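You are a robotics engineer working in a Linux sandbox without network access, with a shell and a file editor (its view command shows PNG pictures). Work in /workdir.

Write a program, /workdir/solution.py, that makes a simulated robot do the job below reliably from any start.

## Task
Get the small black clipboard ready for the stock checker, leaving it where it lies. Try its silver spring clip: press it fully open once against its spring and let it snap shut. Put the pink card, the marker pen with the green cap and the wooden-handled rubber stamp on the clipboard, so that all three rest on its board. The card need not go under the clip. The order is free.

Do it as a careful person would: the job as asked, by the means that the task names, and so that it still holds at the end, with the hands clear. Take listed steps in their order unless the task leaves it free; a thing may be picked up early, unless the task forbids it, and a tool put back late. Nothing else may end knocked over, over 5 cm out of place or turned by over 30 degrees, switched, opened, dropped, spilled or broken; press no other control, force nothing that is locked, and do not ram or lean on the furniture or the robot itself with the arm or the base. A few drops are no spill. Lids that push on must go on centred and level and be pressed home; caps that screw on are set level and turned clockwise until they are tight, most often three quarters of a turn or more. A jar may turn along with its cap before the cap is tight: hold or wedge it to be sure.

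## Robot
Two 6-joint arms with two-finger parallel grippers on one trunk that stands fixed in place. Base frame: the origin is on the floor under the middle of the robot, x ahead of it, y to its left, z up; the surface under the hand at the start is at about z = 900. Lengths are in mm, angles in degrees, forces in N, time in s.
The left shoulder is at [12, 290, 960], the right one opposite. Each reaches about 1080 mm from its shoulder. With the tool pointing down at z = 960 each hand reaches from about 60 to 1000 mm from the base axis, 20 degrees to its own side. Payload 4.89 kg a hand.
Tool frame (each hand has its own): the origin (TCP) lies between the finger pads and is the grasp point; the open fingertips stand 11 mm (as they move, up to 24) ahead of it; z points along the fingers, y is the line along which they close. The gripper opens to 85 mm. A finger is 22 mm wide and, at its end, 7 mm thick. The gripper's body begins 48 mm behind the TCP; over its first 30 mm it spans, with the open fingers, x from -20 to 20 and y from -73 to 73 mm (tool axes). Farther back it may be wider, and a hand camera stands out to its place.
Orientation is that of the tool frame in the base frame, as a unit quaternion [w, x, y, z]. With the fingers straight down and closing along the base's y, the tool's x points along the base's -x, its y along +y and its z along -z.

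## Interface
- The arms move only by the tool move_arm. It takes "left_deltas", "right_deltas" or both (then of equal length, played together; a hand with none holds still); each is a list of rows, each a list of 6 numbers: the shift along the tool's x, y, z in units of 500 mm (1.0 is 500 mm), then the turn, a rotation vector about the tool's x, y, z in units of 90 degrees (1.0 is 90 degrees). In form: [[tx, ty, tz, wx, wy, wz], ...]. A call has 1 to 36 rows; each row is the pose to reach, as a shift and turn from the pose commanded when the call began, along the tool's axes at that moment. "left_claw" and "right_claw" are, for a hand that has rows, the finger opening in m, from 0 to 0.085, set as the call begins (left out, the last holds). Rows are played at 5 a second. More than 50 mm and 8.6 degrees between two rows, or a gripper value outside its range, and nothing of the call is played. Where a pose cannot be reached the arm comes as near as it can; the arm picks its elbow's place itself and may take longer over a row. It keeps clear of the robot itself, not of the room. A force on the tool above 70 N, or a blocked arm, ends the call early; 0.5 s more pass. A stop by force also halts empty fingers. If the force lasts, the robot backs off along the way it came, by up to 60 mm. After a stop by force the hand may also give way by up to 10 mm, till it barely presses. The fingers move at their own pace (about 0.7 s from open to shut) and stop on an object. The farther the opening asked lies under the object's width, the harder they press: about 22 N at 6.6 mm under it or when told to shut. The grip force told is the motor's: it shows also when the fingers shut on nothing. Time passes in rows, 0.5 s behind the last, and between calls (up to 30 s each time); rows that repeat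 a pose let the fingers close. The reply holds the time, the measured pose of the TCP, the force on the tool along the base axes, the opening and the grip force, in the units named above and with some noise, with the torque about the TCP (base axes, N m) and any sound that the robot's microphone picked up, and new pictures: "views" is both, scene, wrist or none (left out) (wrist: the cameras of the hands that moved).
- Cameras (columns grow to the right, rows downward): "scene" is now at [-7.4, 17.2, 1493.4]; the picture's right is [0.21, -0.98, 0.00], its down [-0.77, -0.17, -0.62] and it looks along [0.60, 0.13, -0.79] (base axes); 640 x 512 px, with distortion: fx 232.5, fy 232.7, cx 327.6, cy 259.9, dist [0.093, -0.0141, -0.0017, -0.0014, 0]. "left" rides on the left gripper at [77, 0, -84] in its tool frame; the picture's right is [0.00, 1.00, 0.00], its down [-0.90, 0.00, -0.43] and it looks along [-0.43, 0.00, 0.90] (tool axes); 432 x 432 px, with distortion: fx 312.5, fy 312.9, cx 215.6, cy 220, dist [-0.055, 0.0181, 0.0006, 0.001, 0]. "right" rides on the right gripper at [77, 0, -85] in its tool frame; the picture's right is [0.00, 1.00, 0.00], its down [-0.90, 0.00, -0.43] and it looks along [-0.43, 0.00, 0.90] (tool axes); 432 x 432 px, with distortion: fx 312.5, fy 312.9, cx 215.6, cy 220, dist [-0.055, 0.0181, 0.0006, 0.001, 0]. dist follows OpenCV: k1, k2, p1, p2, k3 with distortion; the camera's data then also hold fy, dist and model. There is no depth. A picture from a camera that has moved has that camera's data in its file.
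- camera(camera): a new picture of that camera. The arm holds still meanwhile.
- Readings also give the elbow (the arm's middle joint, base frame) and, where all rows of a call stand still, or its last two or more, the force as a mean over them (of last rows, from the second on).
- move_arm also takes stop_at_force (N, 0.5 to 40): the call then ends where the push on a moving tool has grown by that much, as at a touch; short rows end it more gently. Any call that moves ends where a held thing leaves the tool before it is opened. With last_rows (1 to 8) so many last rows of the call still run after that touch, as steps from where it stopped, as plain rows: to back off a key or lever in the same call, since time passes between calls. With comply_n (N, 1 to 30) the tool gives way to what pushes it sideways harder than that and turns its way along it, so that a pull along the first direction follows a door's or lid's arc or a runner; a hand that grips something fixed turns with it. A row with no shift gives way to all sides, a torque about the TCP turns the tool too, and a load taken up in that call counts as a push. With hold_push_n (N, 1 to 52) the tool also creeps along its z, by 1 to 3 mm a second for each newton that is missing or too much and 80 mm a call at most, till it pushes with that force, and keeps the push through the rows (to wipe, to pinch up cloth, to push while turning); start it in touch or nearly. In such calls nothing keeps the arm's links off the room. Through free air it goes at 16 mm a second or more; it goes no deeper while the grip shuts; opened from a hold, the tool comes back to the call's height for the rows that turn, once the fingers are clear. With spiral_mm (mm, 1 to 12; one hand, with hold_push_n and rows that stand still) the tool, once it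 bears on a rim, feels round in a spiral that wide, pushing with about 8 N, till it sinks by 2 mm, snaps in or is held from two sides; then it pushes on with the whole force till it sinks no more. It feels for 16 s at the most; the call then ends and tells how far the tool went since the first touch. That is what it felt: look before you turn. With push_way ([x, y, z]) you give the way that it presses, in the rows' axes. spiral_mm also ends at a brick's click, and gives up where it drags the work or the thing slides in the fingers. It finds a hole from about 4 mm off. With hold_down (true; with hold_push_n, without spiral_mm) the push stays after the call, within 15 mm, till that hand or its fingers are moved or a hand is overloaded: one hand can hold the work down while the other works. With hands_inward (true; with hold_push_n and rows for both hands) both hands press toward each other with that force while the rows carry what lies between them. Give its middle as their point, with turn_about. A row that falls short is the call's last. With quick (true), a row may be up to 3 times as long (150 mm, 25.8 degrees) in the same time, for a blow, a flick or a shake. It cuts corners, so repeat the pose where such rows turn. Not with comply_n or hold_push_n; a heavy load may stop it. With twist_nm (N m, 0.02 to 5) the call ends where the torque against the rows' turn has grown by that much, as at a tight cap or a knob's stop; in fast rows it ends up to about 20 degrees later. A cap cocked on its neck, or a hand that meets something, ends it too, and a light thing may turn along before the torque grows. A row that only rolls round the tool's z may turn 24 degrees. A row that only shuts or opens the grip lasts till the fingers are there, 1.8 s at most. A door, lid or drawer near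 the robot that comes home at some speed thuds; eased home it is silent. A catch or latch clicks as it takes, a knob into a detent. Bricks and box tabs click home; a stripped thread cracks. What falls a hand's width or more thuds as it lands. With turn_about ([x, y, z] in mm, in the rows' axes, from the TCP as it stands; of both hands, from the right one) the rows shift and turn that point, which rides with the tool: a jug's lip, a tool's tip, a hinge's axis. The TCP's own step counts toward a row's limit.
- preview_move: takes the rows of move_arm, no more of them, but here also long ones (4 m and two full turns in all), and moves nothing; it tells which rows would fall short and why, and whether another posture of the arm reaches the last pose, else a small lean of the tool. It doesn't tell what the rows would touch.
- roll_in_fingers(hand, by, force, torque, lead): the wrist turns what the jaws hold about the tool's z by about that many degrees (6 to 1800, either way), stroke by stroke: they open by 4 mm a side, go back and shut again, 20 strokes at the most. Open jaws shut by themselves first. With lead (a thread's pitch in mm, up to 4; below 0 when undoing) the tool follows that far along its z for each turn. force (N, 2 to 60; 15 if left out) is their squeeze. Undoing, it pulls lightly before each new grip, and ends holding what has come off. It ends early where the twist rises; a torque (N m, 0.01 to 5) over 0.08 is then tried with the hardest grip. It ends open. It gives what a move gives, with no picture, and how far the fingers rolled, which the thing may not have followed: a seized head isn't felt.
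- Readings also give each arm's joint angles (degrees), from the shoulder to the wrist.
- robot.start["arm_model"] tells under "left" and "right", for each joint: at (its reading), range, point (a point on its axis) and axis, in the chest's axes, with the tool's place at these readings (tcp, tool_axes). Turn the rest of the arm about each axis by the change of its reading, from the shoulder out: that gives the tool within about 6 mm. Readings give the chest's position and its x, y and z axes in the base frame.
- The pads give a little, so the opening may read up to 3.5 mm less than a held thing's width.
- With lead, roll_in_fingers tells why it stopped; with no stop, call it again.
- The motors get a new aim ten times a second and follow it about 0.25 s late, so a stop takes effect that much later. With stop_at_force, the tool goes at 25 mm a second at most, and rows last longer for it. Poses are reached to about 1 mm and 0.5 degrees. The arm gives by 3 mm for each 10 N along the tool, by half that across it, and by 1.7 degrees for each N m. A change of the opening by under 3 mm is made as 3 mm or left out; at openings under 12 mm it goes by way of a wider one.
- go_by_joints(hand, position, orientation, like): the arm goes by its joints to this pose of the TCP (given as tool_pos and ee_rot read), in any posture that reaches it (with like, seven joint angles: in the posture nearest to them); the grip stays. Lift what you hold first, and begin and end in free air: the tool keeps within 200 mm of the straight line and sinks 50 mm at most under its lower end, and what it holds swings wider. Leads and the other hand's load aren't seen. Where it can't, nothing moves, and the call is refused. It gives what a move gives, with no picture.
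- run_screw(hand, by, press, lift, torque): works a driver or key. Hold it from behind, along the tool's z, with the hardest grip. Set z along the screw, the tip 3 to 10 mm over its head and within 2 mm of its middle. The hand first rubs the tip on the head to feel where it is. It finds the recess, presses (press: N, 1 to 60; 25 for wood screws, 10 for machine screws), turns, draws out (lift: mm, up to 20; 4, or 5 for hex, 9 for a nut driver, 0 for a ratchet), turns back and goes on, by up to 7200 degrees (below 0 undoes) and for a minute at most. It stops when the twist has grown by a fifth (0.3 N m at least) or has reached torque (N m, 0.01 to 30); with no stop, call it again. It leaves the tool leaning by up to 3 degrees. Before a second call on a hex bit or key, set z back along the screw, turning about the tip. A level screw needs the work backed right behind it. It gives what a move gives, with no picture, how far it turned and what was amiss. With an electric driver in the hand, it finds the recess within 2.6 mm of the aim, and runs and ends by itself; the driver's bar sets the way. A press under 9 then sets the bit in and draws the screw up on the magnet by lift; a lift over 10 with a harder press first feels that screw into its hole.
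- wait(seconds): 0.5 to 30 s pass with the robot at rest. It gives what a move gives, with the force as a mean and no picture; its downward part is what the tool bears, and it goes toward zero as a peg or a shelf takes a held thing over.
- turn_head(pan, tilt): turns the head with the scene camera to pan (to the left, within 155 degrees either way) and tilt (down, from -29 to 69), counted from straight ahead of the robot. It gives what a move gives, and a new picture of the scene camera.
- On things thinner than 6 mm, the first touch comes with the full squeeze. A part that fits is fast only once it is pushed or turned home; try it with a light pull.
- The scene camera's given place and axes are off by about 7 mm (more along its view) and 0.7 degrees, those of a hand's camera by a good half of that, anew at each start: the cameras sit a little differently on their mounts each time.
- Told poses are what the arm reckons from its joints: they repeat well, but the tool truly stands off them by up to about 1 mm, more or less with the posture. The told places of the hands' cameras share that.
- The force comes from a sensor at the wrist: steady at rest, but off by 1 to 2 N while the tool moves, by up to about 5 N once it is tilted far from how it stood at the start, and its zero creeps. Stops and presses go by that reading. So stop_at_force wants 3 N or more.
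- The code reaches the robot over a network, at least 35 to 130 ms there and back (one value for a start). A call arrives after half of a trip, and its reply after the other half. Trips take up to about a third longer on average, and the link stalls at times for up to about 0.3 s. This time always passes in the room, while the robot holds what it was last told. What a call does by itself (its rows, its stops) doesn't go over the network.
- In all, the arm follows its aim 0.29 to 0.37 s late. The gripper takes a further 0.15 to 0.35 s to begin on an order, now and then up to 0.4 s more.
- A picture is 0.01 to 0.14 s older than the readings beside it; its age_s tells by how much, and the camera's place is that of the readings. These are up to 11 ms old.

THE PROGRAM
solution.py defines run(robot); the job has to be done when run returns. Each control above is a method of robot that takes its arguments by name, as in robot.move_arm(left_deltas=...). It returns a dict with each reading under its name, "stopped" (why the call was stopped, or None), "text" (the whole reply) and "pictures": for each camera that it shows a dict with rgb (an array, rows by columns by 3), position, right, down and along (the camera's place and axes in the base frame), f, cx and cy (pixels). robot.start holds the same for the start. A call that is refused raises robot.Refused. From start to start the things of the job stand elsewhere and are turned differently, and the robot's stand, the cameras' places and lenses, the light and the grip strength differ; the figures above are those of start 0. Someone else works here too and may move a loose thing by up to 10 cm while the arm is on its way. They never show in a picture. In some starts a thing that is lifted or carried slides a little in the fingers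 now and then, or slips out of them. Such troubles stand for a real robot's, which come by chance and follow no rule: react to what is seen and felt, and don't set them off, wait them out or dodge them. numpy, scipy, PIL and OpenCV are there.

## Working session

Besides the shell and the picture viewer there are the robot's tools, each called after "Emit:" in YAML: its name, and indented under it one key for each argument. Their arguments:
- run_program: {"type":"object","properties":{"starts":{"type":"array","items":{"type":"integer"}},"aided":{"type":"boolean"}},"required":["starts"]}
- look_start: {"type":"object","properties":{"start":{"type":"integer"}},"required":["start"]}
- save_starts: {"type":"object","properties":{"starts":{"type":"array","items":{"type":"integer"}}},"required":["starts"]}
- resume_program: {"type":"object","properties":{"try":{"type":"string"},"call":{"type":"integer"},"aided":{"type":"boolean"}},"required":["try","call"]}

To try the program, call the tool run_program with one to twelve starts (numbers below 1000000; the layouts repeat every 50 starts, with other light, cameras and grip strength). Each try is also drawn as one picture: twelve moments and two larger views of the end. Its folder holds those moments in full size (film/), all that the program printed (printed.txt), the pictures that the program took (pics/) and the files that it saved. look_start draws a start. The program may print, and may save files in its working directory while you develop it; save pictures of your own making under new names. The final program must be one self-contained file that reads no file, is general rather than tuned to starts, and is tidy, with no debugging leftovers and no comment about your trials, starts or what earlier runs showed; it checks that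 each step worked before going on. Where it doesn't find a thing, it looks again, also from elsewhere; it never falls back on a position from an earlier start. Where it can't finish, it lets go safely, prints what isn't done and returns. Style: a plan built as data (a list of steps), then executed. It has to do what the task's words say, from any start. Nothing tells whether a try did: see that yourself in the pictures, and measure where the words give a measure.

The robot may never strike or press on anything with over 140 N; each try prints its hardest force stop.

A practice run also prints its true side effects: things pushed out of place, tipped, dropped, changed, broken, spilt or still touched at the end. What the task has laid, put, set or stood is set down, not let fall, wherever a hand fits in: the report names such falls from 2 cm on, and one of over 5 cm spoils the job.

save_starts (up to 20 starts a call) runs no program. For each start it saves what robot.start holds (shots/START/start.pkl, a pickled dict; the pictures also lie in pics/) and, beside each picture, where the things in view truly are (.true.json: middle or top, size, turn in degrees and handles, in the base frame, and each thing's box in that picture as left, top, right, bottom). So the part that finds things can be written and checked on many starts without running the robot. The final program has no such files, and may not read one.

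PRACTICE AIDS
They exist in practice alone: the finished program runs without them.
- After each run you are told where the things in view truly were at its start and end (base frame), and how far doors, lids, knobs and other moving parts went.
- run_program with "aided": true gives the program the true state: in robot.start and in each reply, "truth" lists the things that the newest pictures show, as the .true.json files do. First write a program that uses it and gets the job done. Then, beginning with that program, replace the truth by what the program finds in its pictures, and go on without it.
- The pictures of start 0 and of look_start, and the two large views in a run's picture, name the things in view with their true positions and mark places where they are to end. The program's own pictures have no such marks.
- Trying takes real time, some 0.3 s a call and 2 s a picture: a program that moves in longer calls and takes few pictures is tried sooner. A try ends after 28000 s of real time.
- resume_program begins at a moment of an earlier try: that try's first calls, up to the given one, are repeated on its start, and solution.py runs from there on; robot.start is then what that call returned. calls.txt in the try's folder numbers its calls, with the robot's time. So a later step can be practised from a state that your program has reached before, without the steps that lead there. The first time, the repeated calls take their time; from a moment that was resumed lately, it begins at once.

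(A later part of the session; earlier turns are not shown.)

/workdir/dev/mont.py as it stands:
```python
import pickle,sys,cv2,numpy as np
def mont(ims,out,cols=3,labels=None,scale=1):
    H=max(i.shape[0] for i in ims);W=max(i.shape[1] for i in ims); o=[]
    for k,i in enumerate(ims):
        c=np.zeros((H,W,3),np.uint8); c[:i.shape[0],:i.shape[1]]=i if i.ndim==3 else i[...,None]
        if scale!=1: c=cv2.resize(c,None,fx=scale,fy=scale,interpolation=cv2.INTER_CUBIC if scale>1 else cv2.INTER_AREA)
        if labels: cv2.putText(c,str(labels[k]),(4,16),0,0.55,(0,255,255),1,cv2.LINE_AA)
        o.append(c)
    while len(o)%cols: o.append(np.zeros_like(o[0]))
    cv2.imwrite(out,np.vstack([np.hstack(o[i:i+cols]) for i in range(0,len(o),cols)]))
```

Emit:
run_program:
  starts: [30,31,32,33,34,35,36,37,38,39]

```text
start 30: the program ran to its end; ended at 481 s after 248 calls; force stops 0; side effects: none; picture: runs/040_start30/film.png
truly, at the start (base frame, mm): small clipboard clip middle [809.0, -291.0, 920.0], turned to -0.0 degrees (shut 0.0, open 25.0); index card middle [477.0, -385.0, 901.0], turned 78.0 degrees; small clipboard middle [735.0, -275.0, 909.0], turned -102.0 degrees; marker pen middle [580.0, 227.0, 908.0], turned 0.0 degrees; rubber stamp middle [642.0, 104.0, 939.0], turned 113.0 degrees; sachet middle [514.0, 86.0, 908.0]; marker cap middle [580.0, 172.0, 910.0], turned 0.0 degrees; label roll middle [638.0, 10.0, 937.0], turned -80.0 degrees; sachet middle [544.0, -24.0, 908.0]; white label roll middle [693.0, -419.0, 958.0], turned -90.0 degrees; white label roll middle [657.0, -503.0, 958.0], turned -90.0 degrees; low open carton middle [680.0, -462.0, 952.0], turned -107.0 degrees; label roll middle [728.0, -45.0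, 929.0], turned -20.0 degrees; wad of clear bags middle [840.0, -47.0, 963.0]; label roll middle [715.0, -155.0, 929.0], turned -70.0 degrees; handwritten note middle [505.0, -665.0, 900.0], its own corners [[469.0, -591.0, 901.0], [442.0, -718.0, 900.0], [540.0, -739.0, 900.0], [567.0, -612.0, 900.0]], 100% lying open
truly, at the end (base frame, mm): small clipboard clip middle [807.0, -291.0, 920.0], turned to -0.0 degrees (shut 0.0, open 25.0); index card middle [676.0, -282.0, 913.0], turned -12.0 degrees; small clipboard middle [734.0, -275.0, 909.0], turned -102.0 degrees; marker pen middle [719.0, -239.0, 920.0], turned -103.0 degrees; rubber stamp middle [756.0, -300.0, 951.0], turned 77.0 degrees; white label roll middle [657.0, -503.0, 958.0], turned -90.0 degrees; handwritten note middle [505.0, -665.0, 900.0], its own corners [[469.0, -591.0, 901.0], [442.0, -718.0, 900.0], [540.0, -739.0, 900.0], [567.0, -612.0, 900.0]], 100% lying open; marker cap middle [452.0, 700.0, 910.0], turned -90.0 degrees; marker pen middle [507.0, 700.0, 908.0], turned -90.0 degrees; low open carton middle [680.0, -462.0, 952.0], turned -107.0 degrees; white label roll middle [693.0, -419.0, 958.0], turned -90.0 degrees; marker cap middle [666.0, -227.0, 922.0], turned -103.0 degrees
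truly, parts that move: small clipboard clip turns from 0 (shut) to 25 (open) degrees: -0 at the start, -0 to 25 on the way, -0 at the end; tape gun pressure roller turns from 0 (shut) to 360 (open) degrees: -0 at the start, -0 to -0 on the way, -0 at the end
lay the card on the board: the card is no longer where it was
The clipboard is ready.

start 31: the program ran to its end; ended at 425 s after 211 calls; force stops 0; side effects: none; picture: runs/040_start31/film.png
truly, at the start (base frame, mm): small clipboard clip middle [859.0, -241.0, 920.0], turned to -0.0 degrees (shut 0.0, open 25.0); index card middle [511.0, -262.0, 901.0], turned -136.0 degrees; small clipboard middle [785.0, -225.0, 909.0], turned -102.0 degrees; marker pen middle [630.0, 277.0, 908.0], turned 0.0 degrees; rubber stamp middle [683.0, 274.0, 939.0], turned -104.0 degrees; marker cap middle [630.0, 222.0, 910.0], turned 0.0 degrees; sachet middle [564.0, 136.0, 908.0]; label roll middle [688.0, 60.0, 937.0], turned -80.0 degrees; sachet middle [594.0, 26.0, 908.0]; white label roll middle [707.0, -453.0, 958.0], turned -90.0 degrees; white label roll middle [743.0, -369.0, 958.0], turned -90.0 degrees; low open carton middle [730.0, -412.0, 952.0], turned -107.0 degrees; label roll middle [778.0, 5.0, 929.0], turned -20.0 degrees; handwritten note middle [555.0, -615.0, 900.0], its own corners [[519.0, -541.0, 901.0], [492.0, -668.0, 900.0], [590.0, -689.0, 900.0], [617.0, -562.0, 900.0]], 100% lying open; label roll middle [765.0, -105.0, 929.0], turned -70.0 degrees; wad of clear bags middle [890.0, 3.0, 963.0]
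truly, at the end (base frame, mm): small clipboard clip middle [857.0, -240.0, 920.0], turned to -0.0 degrees (shut 0.0, open 25.0); index card middle [725.0, -230.0, 913.0], turned 168.0 degrees; small clipboard middle [784.0, -225.0, 909.0], turned -102.0 degrees; marker pen middle [769.0, -188.0, 920.0], turned -102.0 degrees; rubber stamp middle [806.0, -250.0, 951.0], turned -102.0 degrees; handwritten note middle [555.0, -615.0, 900.0], its own corners [[519.0, -541.0, 901.0], [492.0, -668.0, 900.0], [590.0, -689.0, 900.0], [617.0, -562.0, 900.0]], 100% lying open; white label roll middle [707.0, -453.0, 958.0], turned -90.0 degrees; marker cap middle [502.0, 750.0, 910.0], turned -90.0 degrees; marker pen middle [557.0, 750.0, 908.0], turned -90.0 degrees; low open carton middle [730.0, -412.0, 952.0], turned -107.0 degrees; white label roll middle [743.0, -369.0, 958.0], turned -90.0 degrees
truly, parts that move: small clipboard clip turns from 0 (shut) to 25 (open) degrees: -0 at the start, -0 to 25 on the way, -0 at the end; tape gun pressure roller turns from 0 (shut) to 360 (open) degrees: -0 at the start, -0 to -0 on the way, -0 at the end
The clipboard is ready.

start 32: the program ran to its end; ended at 447 s after 228 calls; force stops 0; side effects: none; picture: runs/040_start32/film.png
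truly, at the start (base frame, mm): small clipboard clip middle [859.0, -241.0, 920.0], turned to -0.0 degrees (shut 0.0, open 25.0); index card middle [507.0, -364.0, 901.0], turned 13.0 degrees; small clipboard middle [785.0, -225.0, 909.0], turned -102.0 degrees; marker pen middle [630.0, 277.0, 908.0], turned 0.0 degrees; rubber stamp middle [914.0, 322.0, 939.0], turned -72.0 degrees; sachet middle [564.0, 136.0, 908.0]; marker cap middle [630.0, 222.0, 910.0], turned 0.0 degrees; label roll middle [688.0, 60.0, 937.0], turned -80.0 degrees; sachet middle [594.0, 26.0, 908.0]; white label roll middle [743.0, -369.0, 958.0], turned -90.0 degrees; white label roll middle [707.0, -453.0, 958.0], turned -90.0 degrees; low open carton middle [730.0, -412.0, 952.0], turned -107.0 degrees; label roll middle [778.0, 5.0, 929.0], turned -20.0 degrees; label roll middle [765.0, -105.0, 929.0], turned -70.0 degrees; handwritten note middle [555.0, -615.0, 900.0], its own corners [[519.0, -541.0, 901.0], [492.0, -668.0, 900.0], [590.0, -689.0, 900.0], [617.0, -562.0, 900.0]], 100% lying open; wad of clear bags middle [890.0, 3.0, 963.0]
truly, at the end (base frame, mm): small clipboard clip middle [857.0, -241.0, 920.0], turned to -0.0 degrees (shut 0.0, open 25.0); index card middle [725.0, -230.0, 913.0], turned -12.0 degrees; small clipboard middle [783.0, -225.0, 909.0], turned -102.0 degrees; marker pen middle [770.0, -186.0, 920.0], turned -102.0 degrees; rubber stamp middle [808.0, -251.0, 951.0], turned -99.0 degrees; handwritten note middle [555.0, -615.0, 900.0], its own corners [[519.0, -541.0, 901.0], [492.0, -668.0, 900.0], [590.0, -689.0, 900.0], [617.0, -562.0, 900.0]], 100% lying open; white label roll middle [707.0, -453.0, 958.0], turned -90.0 degrees; marker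 cap middle [502.0, 750.0, 910.0], turned -90.0 degrees; marker pen middle [557.0, 750.0, 908.0], turned -90.0 degrees; low open carton middle [730.0, -412.0, 952.0], turned -107.0 degrees; white label roll middle [743.0, -369.0, 958.0], turned -90.0 degrees
truly, parts that move: small clipboard clip turns from 0 (shut) to 25 (open) degrees: -0 at the start, -0 to 25 on the way, -0 at the end; tape gun pressure roller turns from 0 (shut) to 360 (open) degrees: -0 at the start, -0 to -0 on the way, -0 at the end
lay the card on the board: the card is no longer where it was
The clipboard is ready.

start 33: the program ran to its end; ended at 561 s after 280 calls; force stops 0; side effects: none; picture: runs/040_start33/film.png
truly, at the start (base frame, mm): small clipboard clip middle [859.0, -241.0, 920.0], turned to -0.0 degrees (shut 0.0, open 25.0); index card middle [512.0, -97.0, 901.0], turned 4.0 degrees; small clipboard middle [785.0, -225.0, 909.0], turned -102.0 degrees; marker pen middle [630.0, 277.0, 908.0], turned 0.0 degrees; rubber stamp middle [987.0, 340.0, 939.0], turned -137.0 degrees; sachet middle [564.0, 136.0, 908.0]; marker cap middle [630.0, 222.0, 910.0], turned 0.0 degrees; label roll middle [688.0, 60.0, 937.0], turned -80.0 degrees; white label roll middle [743.0, -369.0, 958.0], turned -90.0 degrees; sachet middle [594.0, 26.0, 908.0]; label roll middle [765.0, -105.0, 929.0], turned -70.0 degrees; white label roll middle [707.0, -453.0, 958.0], turned -90.0 degrees; low open carton middle [730.0, -412.0, 952.0], turned -107.0 degrees; label roll middle [778.0, 5.0, 929.0], turned -20.0 degrees
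truly, at the end (base frame, mm): small clipboard clip middle [857.0, -241.0, 920.0], turned to -0.0 degrees (shut 0.0, open 25.0); index card middle [724.0, -230.0, 913.0], turned -12.0 degrees; small clipboard middle [783.0, -225.0, 909.0], turned -102.0 degrees; marker pen middle [768.0, -185.0, 920.0], turned -102.0 degrees; rubber stamp middle [805.0, -249.0, 951.0], turned 82.0 degrees; handwritten note middle [555.0, -615.0, 900.0], its own corners [[519.0, -541.0, 901.0], [492.0, -668.0, 900.0], [590.0, -689.0, 900.0], [617.0, -562.0, 900.0]], 100% lying open; white label roll middle [707.0, -453.0, 958.0], turned -90.0 degrees; marker cap middle [502.0, 750.0, 910.0], turned -90.0 degrees; low open carton middle [730.0, -412.0, 952.0], turned -107.0 degrees; marker pen middle [557.0, 750.0, 908.0], turned -90.0 degrees; white label roll middle [743.0, -369.0, 958.0], turned -90.0 degrees
truly, parts that move: small clipboard clip turns from 0 (shut) to 25 (open) degrees: -0 at the start, -0 to 25 on the way, -0 at the end; tape gun pressure roller turns from 0 (shut) to 360 (open) degrees: -0 at the start, -0 to -0 on the way, -0 at the end; tape gun tape roll turns from 0 (shut) to 360 (open) degrees: 0.1 at the start, 0.1 to 0.1 on the way, 0.1 at the end
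bring the stamp over: it slipped out of the fingers
The clipboard is ready.

start 34: the program ran to its end; ended at 465 s after 225 calls; force stops 0; side effects: none; picture: runs/040_start34/film.png
truly, at the start (base frame, mm): small clipboard clip middle [859.0, -291.0, 920.0], turned to -0.0 degrees (shut 0.0, open 25.0); index card middle [491.0, -307.0, 901.0], turned -113.0 degrees; small clipboard middle [785.0, -275.0, 909.0], turned -102.0 degrees; marker pen middle [630.0, 227.0, 908.0], turned 0.0 degrees; rubber stamp middle [878.0, 243.0, 939.0], turned 10.0 degrees; marker cap middle [630.0, 172.0, 910.0], turned 0.0 degrees; sachet middle [564.0, 86.0, 908.0]; white label roll middle [743.0, -419.0, 958.0], turned -90.0 degrees; label roll middle [688.0, 10.0, 937.0], turned -80.0 degrees; white label roll middle [707.0, -503.0, 958.0], turned -90.0 degrees; low open carton middle [730.0, -462.0, 952.0], turned -107.0 degrees; sachet middle [594.0, -24.0, 908.0]; label roll middle [765.0, -155.0, 929.0], turned -70.0 degrees; label roll middle [778.0, -45.0, 929.0], turned -20.0 degrees
truly, at the end (base frame, mm): small clipboard clip middle [858.0, -290.0, 920.0], turned to -0.0 degrees (shut 0.0, open 25.0); index card middle [725.0, -280.0, 913.0], turned 168.0 degrees; small clipboard middle [784.0, -275.0, 909.0], turned -102.0 degrees; marker pen middle [771.0, -237.0, 920.0], turned -102.0 degrees; rubber stamp middle [809.0, -296.0, 951.0], turned -101.0 degrees; marker cap middle [502.0, 700.0, 910.0], turned -90.0 degrees; handwritten note middle [555.0, -665.0, 900.0], its own corners [[519.0, -591.0, 901.0], [492.0, -718.0, 900.0], [590.0, -739.0, 900.0], [617.0, -612.0, 900.0]], 100% lying open; white label roll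 middle [707.0, -503.0, 958.0], turned -90.0 degrees; marker pen middle [557.0, 700.0, 908.0], turned -90.0 degrees; low open carton middle [730.0, -462.0, 952.0], turned -107.0 degrees; white label roll middle [743.0, -419.0, 958.0], turned -90.0 degrees
truly, parts that move: small clipboard clip turns from 0 (shut) to 25 (open) degrees: -0 at the start, -0 to 25 on the way, -0 at the end; tape gun pressure roller turns from 0 (shut) to 360 (open) degrees: -0 at the start, -0 to -0 on the way, -0 at the end
The clipboard is ready.

start 35: the program ran to its end; ended at 445 s after 226 calls; force stops 0; side effects: none; picture: runs/040_start35/film.png
truly, at the start (base frame, mm): small clipboard clip middle [809.0, -241.0, 920.0], turned to -0.0 degrees (shut 0.0, open 25.0); index card middle [492.0, -165.0, 901.0], turned 11.0 degrees; small clipboard middle [735.0, -225.0, 909.0], turned -102.0 degrees; marker pen middle [580.0, 277.0, 908.0], turned 0.0 degrees; rubber stamp middle [745.0, 273.0, 939.0], turned 153.0 degrees; marker cap middle [580.0, 222.0, 910.0], turned 0.0 degrees; sachet middle [514.0, 136.0, 908.0]; label roll middle [638.0, 60.0, 937.0], turned -80.0 degrees; white label roll middle [693.0, -369.0, 958.0], turned -90.0 degrees; sachet middle [544.0, 26.0, 908.0]; white label roll middle [657.0, -453.0, 958.0], turned -90.0 degrees; low open carton middle [680.0, -412.0, 952.0], turned -107.0 degrees; label roll middle [715.0, -105.0, 929.0], turned -70.0 degrees; label roll middle [728.0, 5.0, 929.0], turned -20.0 degrees; handwritten note middle [505.0, -615.0, 900.0], its own corners [[469.0, -541.0, 901.0], [442.0, -668.0, 900.0], [540.0, -689.0, 900.0], [567.0, -562.0, 900.0]], 100% lying open; wad of clear bags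 middle [840.0, 3.0, 963.0]
truly, at the end (base frame, mm): small clipboard clip middle [808.0, -241.0, 920.0], turned to -0.0 degrees (shut 0.0, open 25.0); index card middle [675.0, -231.0, 913.0], turned -12.0 degrees; small clipboard middle [734.0, -225.0, 909.0], turned -102.0 degrees; marker pen middle [717.0, -191.0, 921.0], turned -102.0 degrees; rubber stamp middle [756.0, -249.0, 951.0], turned 82.0 degrees; handwritten note middle [505.0, -615.0, 900.0], its own corners [[469.0, -541.0, 901.0], [442.0, -668.0, 900.0], [540.0, -689.0, 900.0], [567.0, -562.0, 900.0]], 100% lying open; white label roll middle [657.0, -453.0, 958.0], turned -90.0 degrees; low open carton middle [680.0, -412.0, 952.0], turned -107.0 degrees; marker cap middle [452.0, 750.0, 910.0], turned -90.0 degrees; white label roll middle [693.0, -369.0, 958.0], turned -90.0 degrees; marker pen middle [507.0, 750.0, 908.0], turned -90.0 degrees; sachet middle [514.0, 136.0, 908.0]
truly, parts that move: small clipboard clip turns from 0 (shut) to 25 (open) degrees: -0 at the start, -0 to 25 on the way, -0 at the end; tape gun pressure roller turns from 0 (shut) to 360 (open) degrees: -0 at the start, -0 to -0 on the way, -0 at the end
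lay the card on the board: the card is no longer where it was
put the marker on the board: it slipped out of the fingers
The clipboard is ready.

start 36: the program ran to its end; ended at 451 s after 227 calls; force stops 0; side effects: none; picture: runs/040_start36/film.png
truly, at the start (base frame, mm): small clipboard clip middle [859.0, -191.0, 920.0], turned to -0.0 degrees (shut 0.0, open 25.0); index card middle [587.0, -138.0, 901.0], turned -86.0 degrees; small clipboard middle [785.0, -175.0, 909.0], turned -102.0 degrees; marker pen middle [630.0, 327.0, 908.0], turned 0.0 degrees; rubber stamp middle [809.0, 335.0, 939.0], turned -106.0 degrees; sachet middle [564.0, 186.0, 908.0]; sachet middle [594.0, 76.0, 908.0]; label roll middle [688.0, 110.0, 937.0], turned -80.0 degrees; marker cap middle [630.0, 272.0, 910.0], turned 0.0 degrees; white label roll middle [743.0, -319.0, 958.0], turned -90.0 degrees; white label roll middle [707.0, -403.0, 958.0], turned -90.0 degrees; low open carton middle [730.0, -362.0, 952.0], turned -107.0 degrees; label roll middle [778.0, 55.0, 929.0], turned -20.0 degrees; label roll middle [765.0, -55.0, 929.0], turned -70.0 degrees; handwritten note middle [555.0, -565.0, 900.0], its own corners [[520.0, -491.0, 901.0], [492.0, -618.0, 900.0], [590.0, -639.0, 900.0], [617.0, -512.0, 900.0]], 100% lying open; wad of clear bags middle [890.0, 53.0, 963.0]
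truly, at the end (base frame, mm): small clipboard clip middle [857.0, -190.0, 920.0], turned to -0.0 degrees (shut 0.0, open 25.0); index card middle [724.0, -182.0, 913.0], turned -12.0 degrees; small clipboard middle [784.0, -175.0, 909.0], turned -102.0 degrees; marker pen middle [768.0, -139.0, 921.0], turned -102.0 degrees; rubber stamp middle [806.0, -199.0, 951.0], turned -102.0 degrees; handwritten note middle [555.0, -565.0, 900.0], its own corners [[520.0, -491.0, 901.0], [492.0, -618.0, 900.0], [590.0, -639.0, 900.0], [617.0, -512.0, 900.0]], 100% lying open; white label roll middle [707.0, -403.0, 958.0], turned -90.0 degrees; marker cap middle [502.0, 800.0, 910.0], turned -90.0 degrees; low open carton middle [730.0, -362.0, 952.0], turned -107.0 degrees; sachet middle [564.0, 186.0, 908.0]; white label roll middle [743.0, -319.0, 958.0], turned -90.0 degrees; marker pen middle [557.0, 800.0, 908.0], turned -90.0 degrees
truly, parts that move: small clipboard clip turns from 0 (shut) to 25 (open) degrees: -0 at the start, -0 to 25 on the way, -0 at the end; tape gun pressure roller turns from 0 (shut) to 360 (open) degrees: -0 at the start, -0 to -0 on the way, -0 at the end
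The clipboard is ready.

start 37: the program ran to its end; ended at 477 s after 229 calls; force stops 0; side effects: none; picture: runs/040_start37/film.png
truly, at the start (base frame, mm): small clipboard clip middle [809.0, -191.0, 920.0], turned to -0.0 degrees (shut 0.0, open 25.0); index card middle [503.0, -80.0, 901.0], turned 147.0 degrees; small clipboard middle [735.0, -175.0, 909.0], turned -102.0 degrees; marker pen middle [580.0, 327.0, 908.0], turned 0.0 degrees; rubber stamp middle [800.0, 449.0, 939.0], turned 0.0 degrees; marker cap middle [580.0, 272.0, 910.0], turned 0.0 degrees; sachet middle [514.0, 186.0, 908.0]; white label roll middle [693.0, -319.0, 958.0], turned -90.0 degrees; label roll middle [638.0, 110.0, 937.0], turned -80.0 degrees; white label roll middle [657.0, -403.0, 958.0], turned -90.0 degrees; low open carton middle [680.0, -362.0, 952.0], turned -107.0 degrees; sachet middle [544.0, 76.0, 908.0]; label roll middle [715.0, -55.0, 929.0], turned -70.0 degrees; label roll middle [728.0, 55.0, 929.0], turned -20.0 degrees; wad of clear bags middle [840.0, 53.0, 963.0]; handwritten note middle [505.0, -565.0, 900.0], its own corners [[470.0, -491.0, 901.0], [442.0, -618.0, 900.0], [540.0, -639.0, 900.0], [567.0, -512.0, 900.0]], 100% lying open
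truly, at the end (base frame, mm): small clipboard clip middle [808.0, -191.0, 920.0], turned to -0.0 degrees (shut 0.0, open 25.0); index card middle [675.0, -181.0, 913.0], turned 168.0 degrees; small clipboard middle [734.0, -175.0, 909.0], turned -102.0 degrees; marker pen middle [720.0, -137.0, 920.0], turned -102.0 degrees; rubber stamp middle [759.0, -197.0, 951.0], turned -101.0 degrees; handwritten note middle [505.0, -565.0, 900.0], its own corners [[470.0, -491.0, 901.0], [442.0, -618.0, 900.0], [540.0, -639.0, 900.0], [567.0, -512.0, 900.0]], 100% lying open; white label roll middle [657.0, -403.0, 958.0], turned -90.0 degrees; low open carton middle [680.0, -362.0, 952.0], turned -107.0 degrees; white label roll middle [693.0, -319.0, 958.0], turned -90.0 degrees; sachet middle [514.0, 186.0, 908.0]; marker pen middle [507.0, 800.0, 908.0], turned -90.0 degrees
truly, parts that move: small clipboard clip turns from 0 (shut) to 25 (open) degrees: -0 at the start, -0 to 25 on the way, -0 at the end; tape gun pressure roller turns from 0 (shut) to 360 (open) degrees: -0 at the start, -0 to -0 on the way, -0 at the end
lay the card on the board: the card is no longer where it was
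The clipboard is ready.

start 38: the program ran to its end; ended at 452 s after 224 calls; force stops 0; side effects: none; picture: runs/040_start38/film.png
truly, at the start (base frame, mm): small clipboard clip middle [809.0, -291.0, 920.0], turned to -0.0 degrees (shut 0.0, open 25.0); index card middle [459.0, -236.0, 901.0], turned -90.0 degrees; small clipboard middle [735.0, -275.0, 909.0], turned -102.0 degrees; marker pen middle [580.0, 227.0, 908.0], turned 0.0 degrees; rubber stamp middle [511.0, 260.0, 939.0], turned 140.0 degrees; white label roll middle [693.0, -419.0, 958.0], turned -90.0 degrees; sachet middle [514.0, 86.0, 908.0]; white label roll middle [657.0, -503.0, 958.0], turned -90.0 degrees; low open carton middle [680.0, -462.0, 952.0], turned -107.0 degrees; marker cap middle [580.0, 172.0, 910.0], turned 0.0 degrees; label roll middle [715.0, -155.0, 929.0], turned -70.0 degrees; label roll middle [638.0, 10.0, 937.0], turned -80.0 degrees; sachet middle [544.0, -24.0, 908.0]; label roll middle [728.0, -45.0, 929.0], turned -20.0 degrees; handwritten note middle [505.0, -665.0, 900.0], its own corners [[469.0, -591.0, 901.0], [442.0, -718.0, 900.0], [540.0, -739.0, 900.0], [567.0, -612.0, 900.0]], 100% lying open
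truly, at the end (base frame, mm): small clipboard clip middle [807.0, -291.0, 920.0], turned to -0.0 degrees (shut 0.0, open 25.0); index card middle [675.0, -282.0, 913.0], turned 168.0 degrees; small clipboard middle [733.0, -275.0, 909.0], turned -102.0 degrees; marker pen middle [717.0, -240.0, 920.0], turned -102.0 degrees; rubber stamp middle [757.0, -299.0, 951.0], turned 79.0 degrees; white label roll middle [657.0, -503.0, 958.0], turned -90.0 degrees; handwritten note middle [505.0, -665.0, 900.0], its own corners [[469.0, -591.0, 901.0], [442.0, -718.0, 900.0], [540.0, -739.0, 900.0], [567.0, -612.0, 900.0]], 100% lying open; marker cap middle [452.0, 700.0, 910.0], turned -90.0 degrees; marker pen middle [507.0, 700.0, 908.0], turned -90.0 degrees; low open carton middle [680.0, -462.0, 952.0], turned -107.0 degrees; white label roll middle [693.0, -419.0, 958.0], turned -90.0 degrees; marker cap middle [664.0, -228.0, 922.0], turned -102.0 degrees
truly, parts that move: small clipboard clip turns from 0 (shut) to 25 (open) degrees: -0 at the start, -0 to 25 on the way, -0 at the end; tape gun pressure roller turns from 0 (shut) to 360 (open) degrees: -0 at the start, -0 to -0 on the way, -0 at the end
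The clipboard is ready.

start 39: the program ran to its end; ended at 431 s after 210 calls; force stops 0; side effects: none; picture: runs/040_start39/film.png
truly, at the start (base frame, mm): small clipboard clip middle [859.0, -291.0, 920.0], turned to -0.0 degrees (shut 0.0, open 25.0); index card middle [514.0, -270.0, 901.0], turned -179.0 degrees; small clipboard middle [785.0, -275.0, 909.0], turned -102.0 degrees; marker pen middle [630.0, 227.0, 908.0], turned 0.0 degrees; rubber stamp middle [768.0, 365.0, 939.0], turned 110.0 degrees; sachet middle [564.0, 86.0, 908.0]; marker cap middle [630.0, 172.0, 910.0], turned 0.0 degrees; label roll middle [688.0, 10.0, 937.0], turned -80.0 degrees; sachet middle [594.0, -24.0, 908.0]; handwritten note middle [555.0, -665.0, 900.0], its own corners [[519.0, -591.0, 901.0], [492.0, -718.0, 900.0], [590.0, -739.0, 900.0], [617.0, -612.0, 900.0]], 100% lying open; label roll middle [778.0, -45.0, 929.0], turned -20.0 degrees; white label roll middle [707.0, -503.0, 958.0], turned -90.0 degrees; label roll middle [765.0, -155.0, 929.0], turned -70.0 degrees; wad of clear bags middle [890.0, -47.0, 963.0]
truly, at the end (base frame, mm): small clipboard clip middle [857.0, -291.0, 920.0], turned to -0.0 degrees (shut 0.0, open 25.0); index card middle [725.0, -282.0, 913.0], turned 168.0 degrees; small clipboard middle [783.0, -275.0, 909.0], turned -102.0 degrees; marker pen middle [769.0, -239.0, 920.0], turned -102.0 degrees; rubber stamp middle [807.0, -300.0, 951.0], turned 78.0 degrees; marker cap middle [502.0, 700.0, 910.0], turned -90.0 degrees; handwritten note middle [555.0, -665.0, 900.0], its own corners [[519.0, -591.0, 901.0], [492.0, -718.0, 900.0], [590.0, -739.0, 900.0], [617.0, -612.0, 900.0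]], 100% lying open; white label roll middle [707.0, -503.0, 958.0], turned -90.0 degrees; marker pen middle [557.0, 700.0, 908.0], turned -90.0 degrees; low open carton middle [730.0, -462.0, 952.0], turned -107.0 degrees; white label roll middle [743.0, -419.0, 958.0], turned -90.0 degrees
truly, parts that move: small clipboard clip turns from 0 (shut) to 25 (open) degrees: -0 at the start, -0 to 25 on the way, -0 at the end; tape gun pressure roller turns from 0 (shut) to 360 (open) degrees: -0 at the start, -0 to -0 on the way, -0 at the end
The clipboard is ready.
```

```bash
cd /workdir && cat > dev/ends.py <<'E'
import sys,glob,os; sys.path.insert(0,'/workdir/dev')
from mont import *
ims=[];names=[]
for d in sorted(glob.glob(f'/workdir/runs/{sys.argv[1]}_*')):
    fs=sorted(glob.glob(d+'/pics/*right.png'),key=lambda f:int(os.path.basename(f).split('_')[0]))
    ims.append(cv2.imread(fs[-1])); names.append(d.split('_')[-1])
mont(ims,'/workdir/view/a.png',4,names,0.8)
E
python3 dev/ends.py 040; grep -h "None\|##" runs/040_*/log.txt | sort | uniq -c | sort -rn | head -20; grep -h "press" runs/040_start3[0-3]/log.txt | head -30
```

```text
     10 ## The clipboard is ready.
      4 ## lay the card on the board: the card is no longer where it was
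      1 ## put the marker on the board: it slipped out of the fingers
      1 ## bring the stamp over: it slipped out of the fingers
      1    149 measure stamp None [0.4, 0.13] 
     press 16 [ 831.4 -296.1  947.9] [2.3, 0.2, 17.9]
     press 3 [ 831.7 -296.4  946. ] [1.7, 0.5, 19.8]
     press 3 [ 831.7 -296.3  945.5] [0.9, 0.5, 24.0]
     press 3 [ 831.7 -296.3  945.5] [0.0, 0.2, 29.4]
     press 7 [ 476.4 -386.   912.4] [-3.5, 0.8, 17.6]
     press 7 [ 535.8 -195.   912.6] [-3.1, 0.1, 16.8]
     press 7 [ 501.9 -133.8  923.3] [-3.0, -0.2, 16.0]
     press 16 [ 882.4 -246.7  947.8] [3.1, -0.5, 15.4]
     press 3 [ 882.1 -246.5  946.5] [4.3, -1.8, 17.7]
     press 3 [ 882.  -246.5  945.4] [3.6, -2.2, 21.7]
     press 3 [ 882.  -246.5  945.3] [0.2, -0.2, 26.5]
     press 7 [ 510.  -262.1  912.3] [-2.4, -0.1, 16.2]
     press 7 [ 548.7 -155.2  923. ] [-2.3, -0.3, 15.1]
     press 16 [ 883.8 -246.4  948.1] [3.5, -0.1, 16.8]
     press 3 [ 883.5 -246.5  946.5] [4.8, 0.4, 18.2]
     press 3 [ 883.4 -246.5  945.8] [4.1, 0.0, 22.8]
     press 3 [ 883.4 -246.5  945.7] [0.6, -0.2, 27.9]
     press 7 [ 518.9 -276.1  912.5] [-3.1, 0.3, 17.0]
     press 7 [ 550.2 -139.   923.3] [-2.4, -0.1, 15.7]
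     press 16 [ 883.  -247.   948.5] [4.2, 0.1, 15.2]
     press 3 [ 883.  -247.1  946.4] [5.1, 0.2, 17.5]
     press 3 [ 882.9 -247.1  945.6] [1.5, 0.0, 21.0]
     press 3 [ 882.8 -247.   945.5] [1.2, 0.0, 26.9]
     press 7 [513.7 -97.1 910.9] [2.3, 2.4, 11.8]
     press 7 [ 564.7 -178.9  912.1] [-2.3, -0.7, 15.4]
     press 7 [ 550.1 -142.8  923.7] [-0.2, -1.6, 14.6]
```

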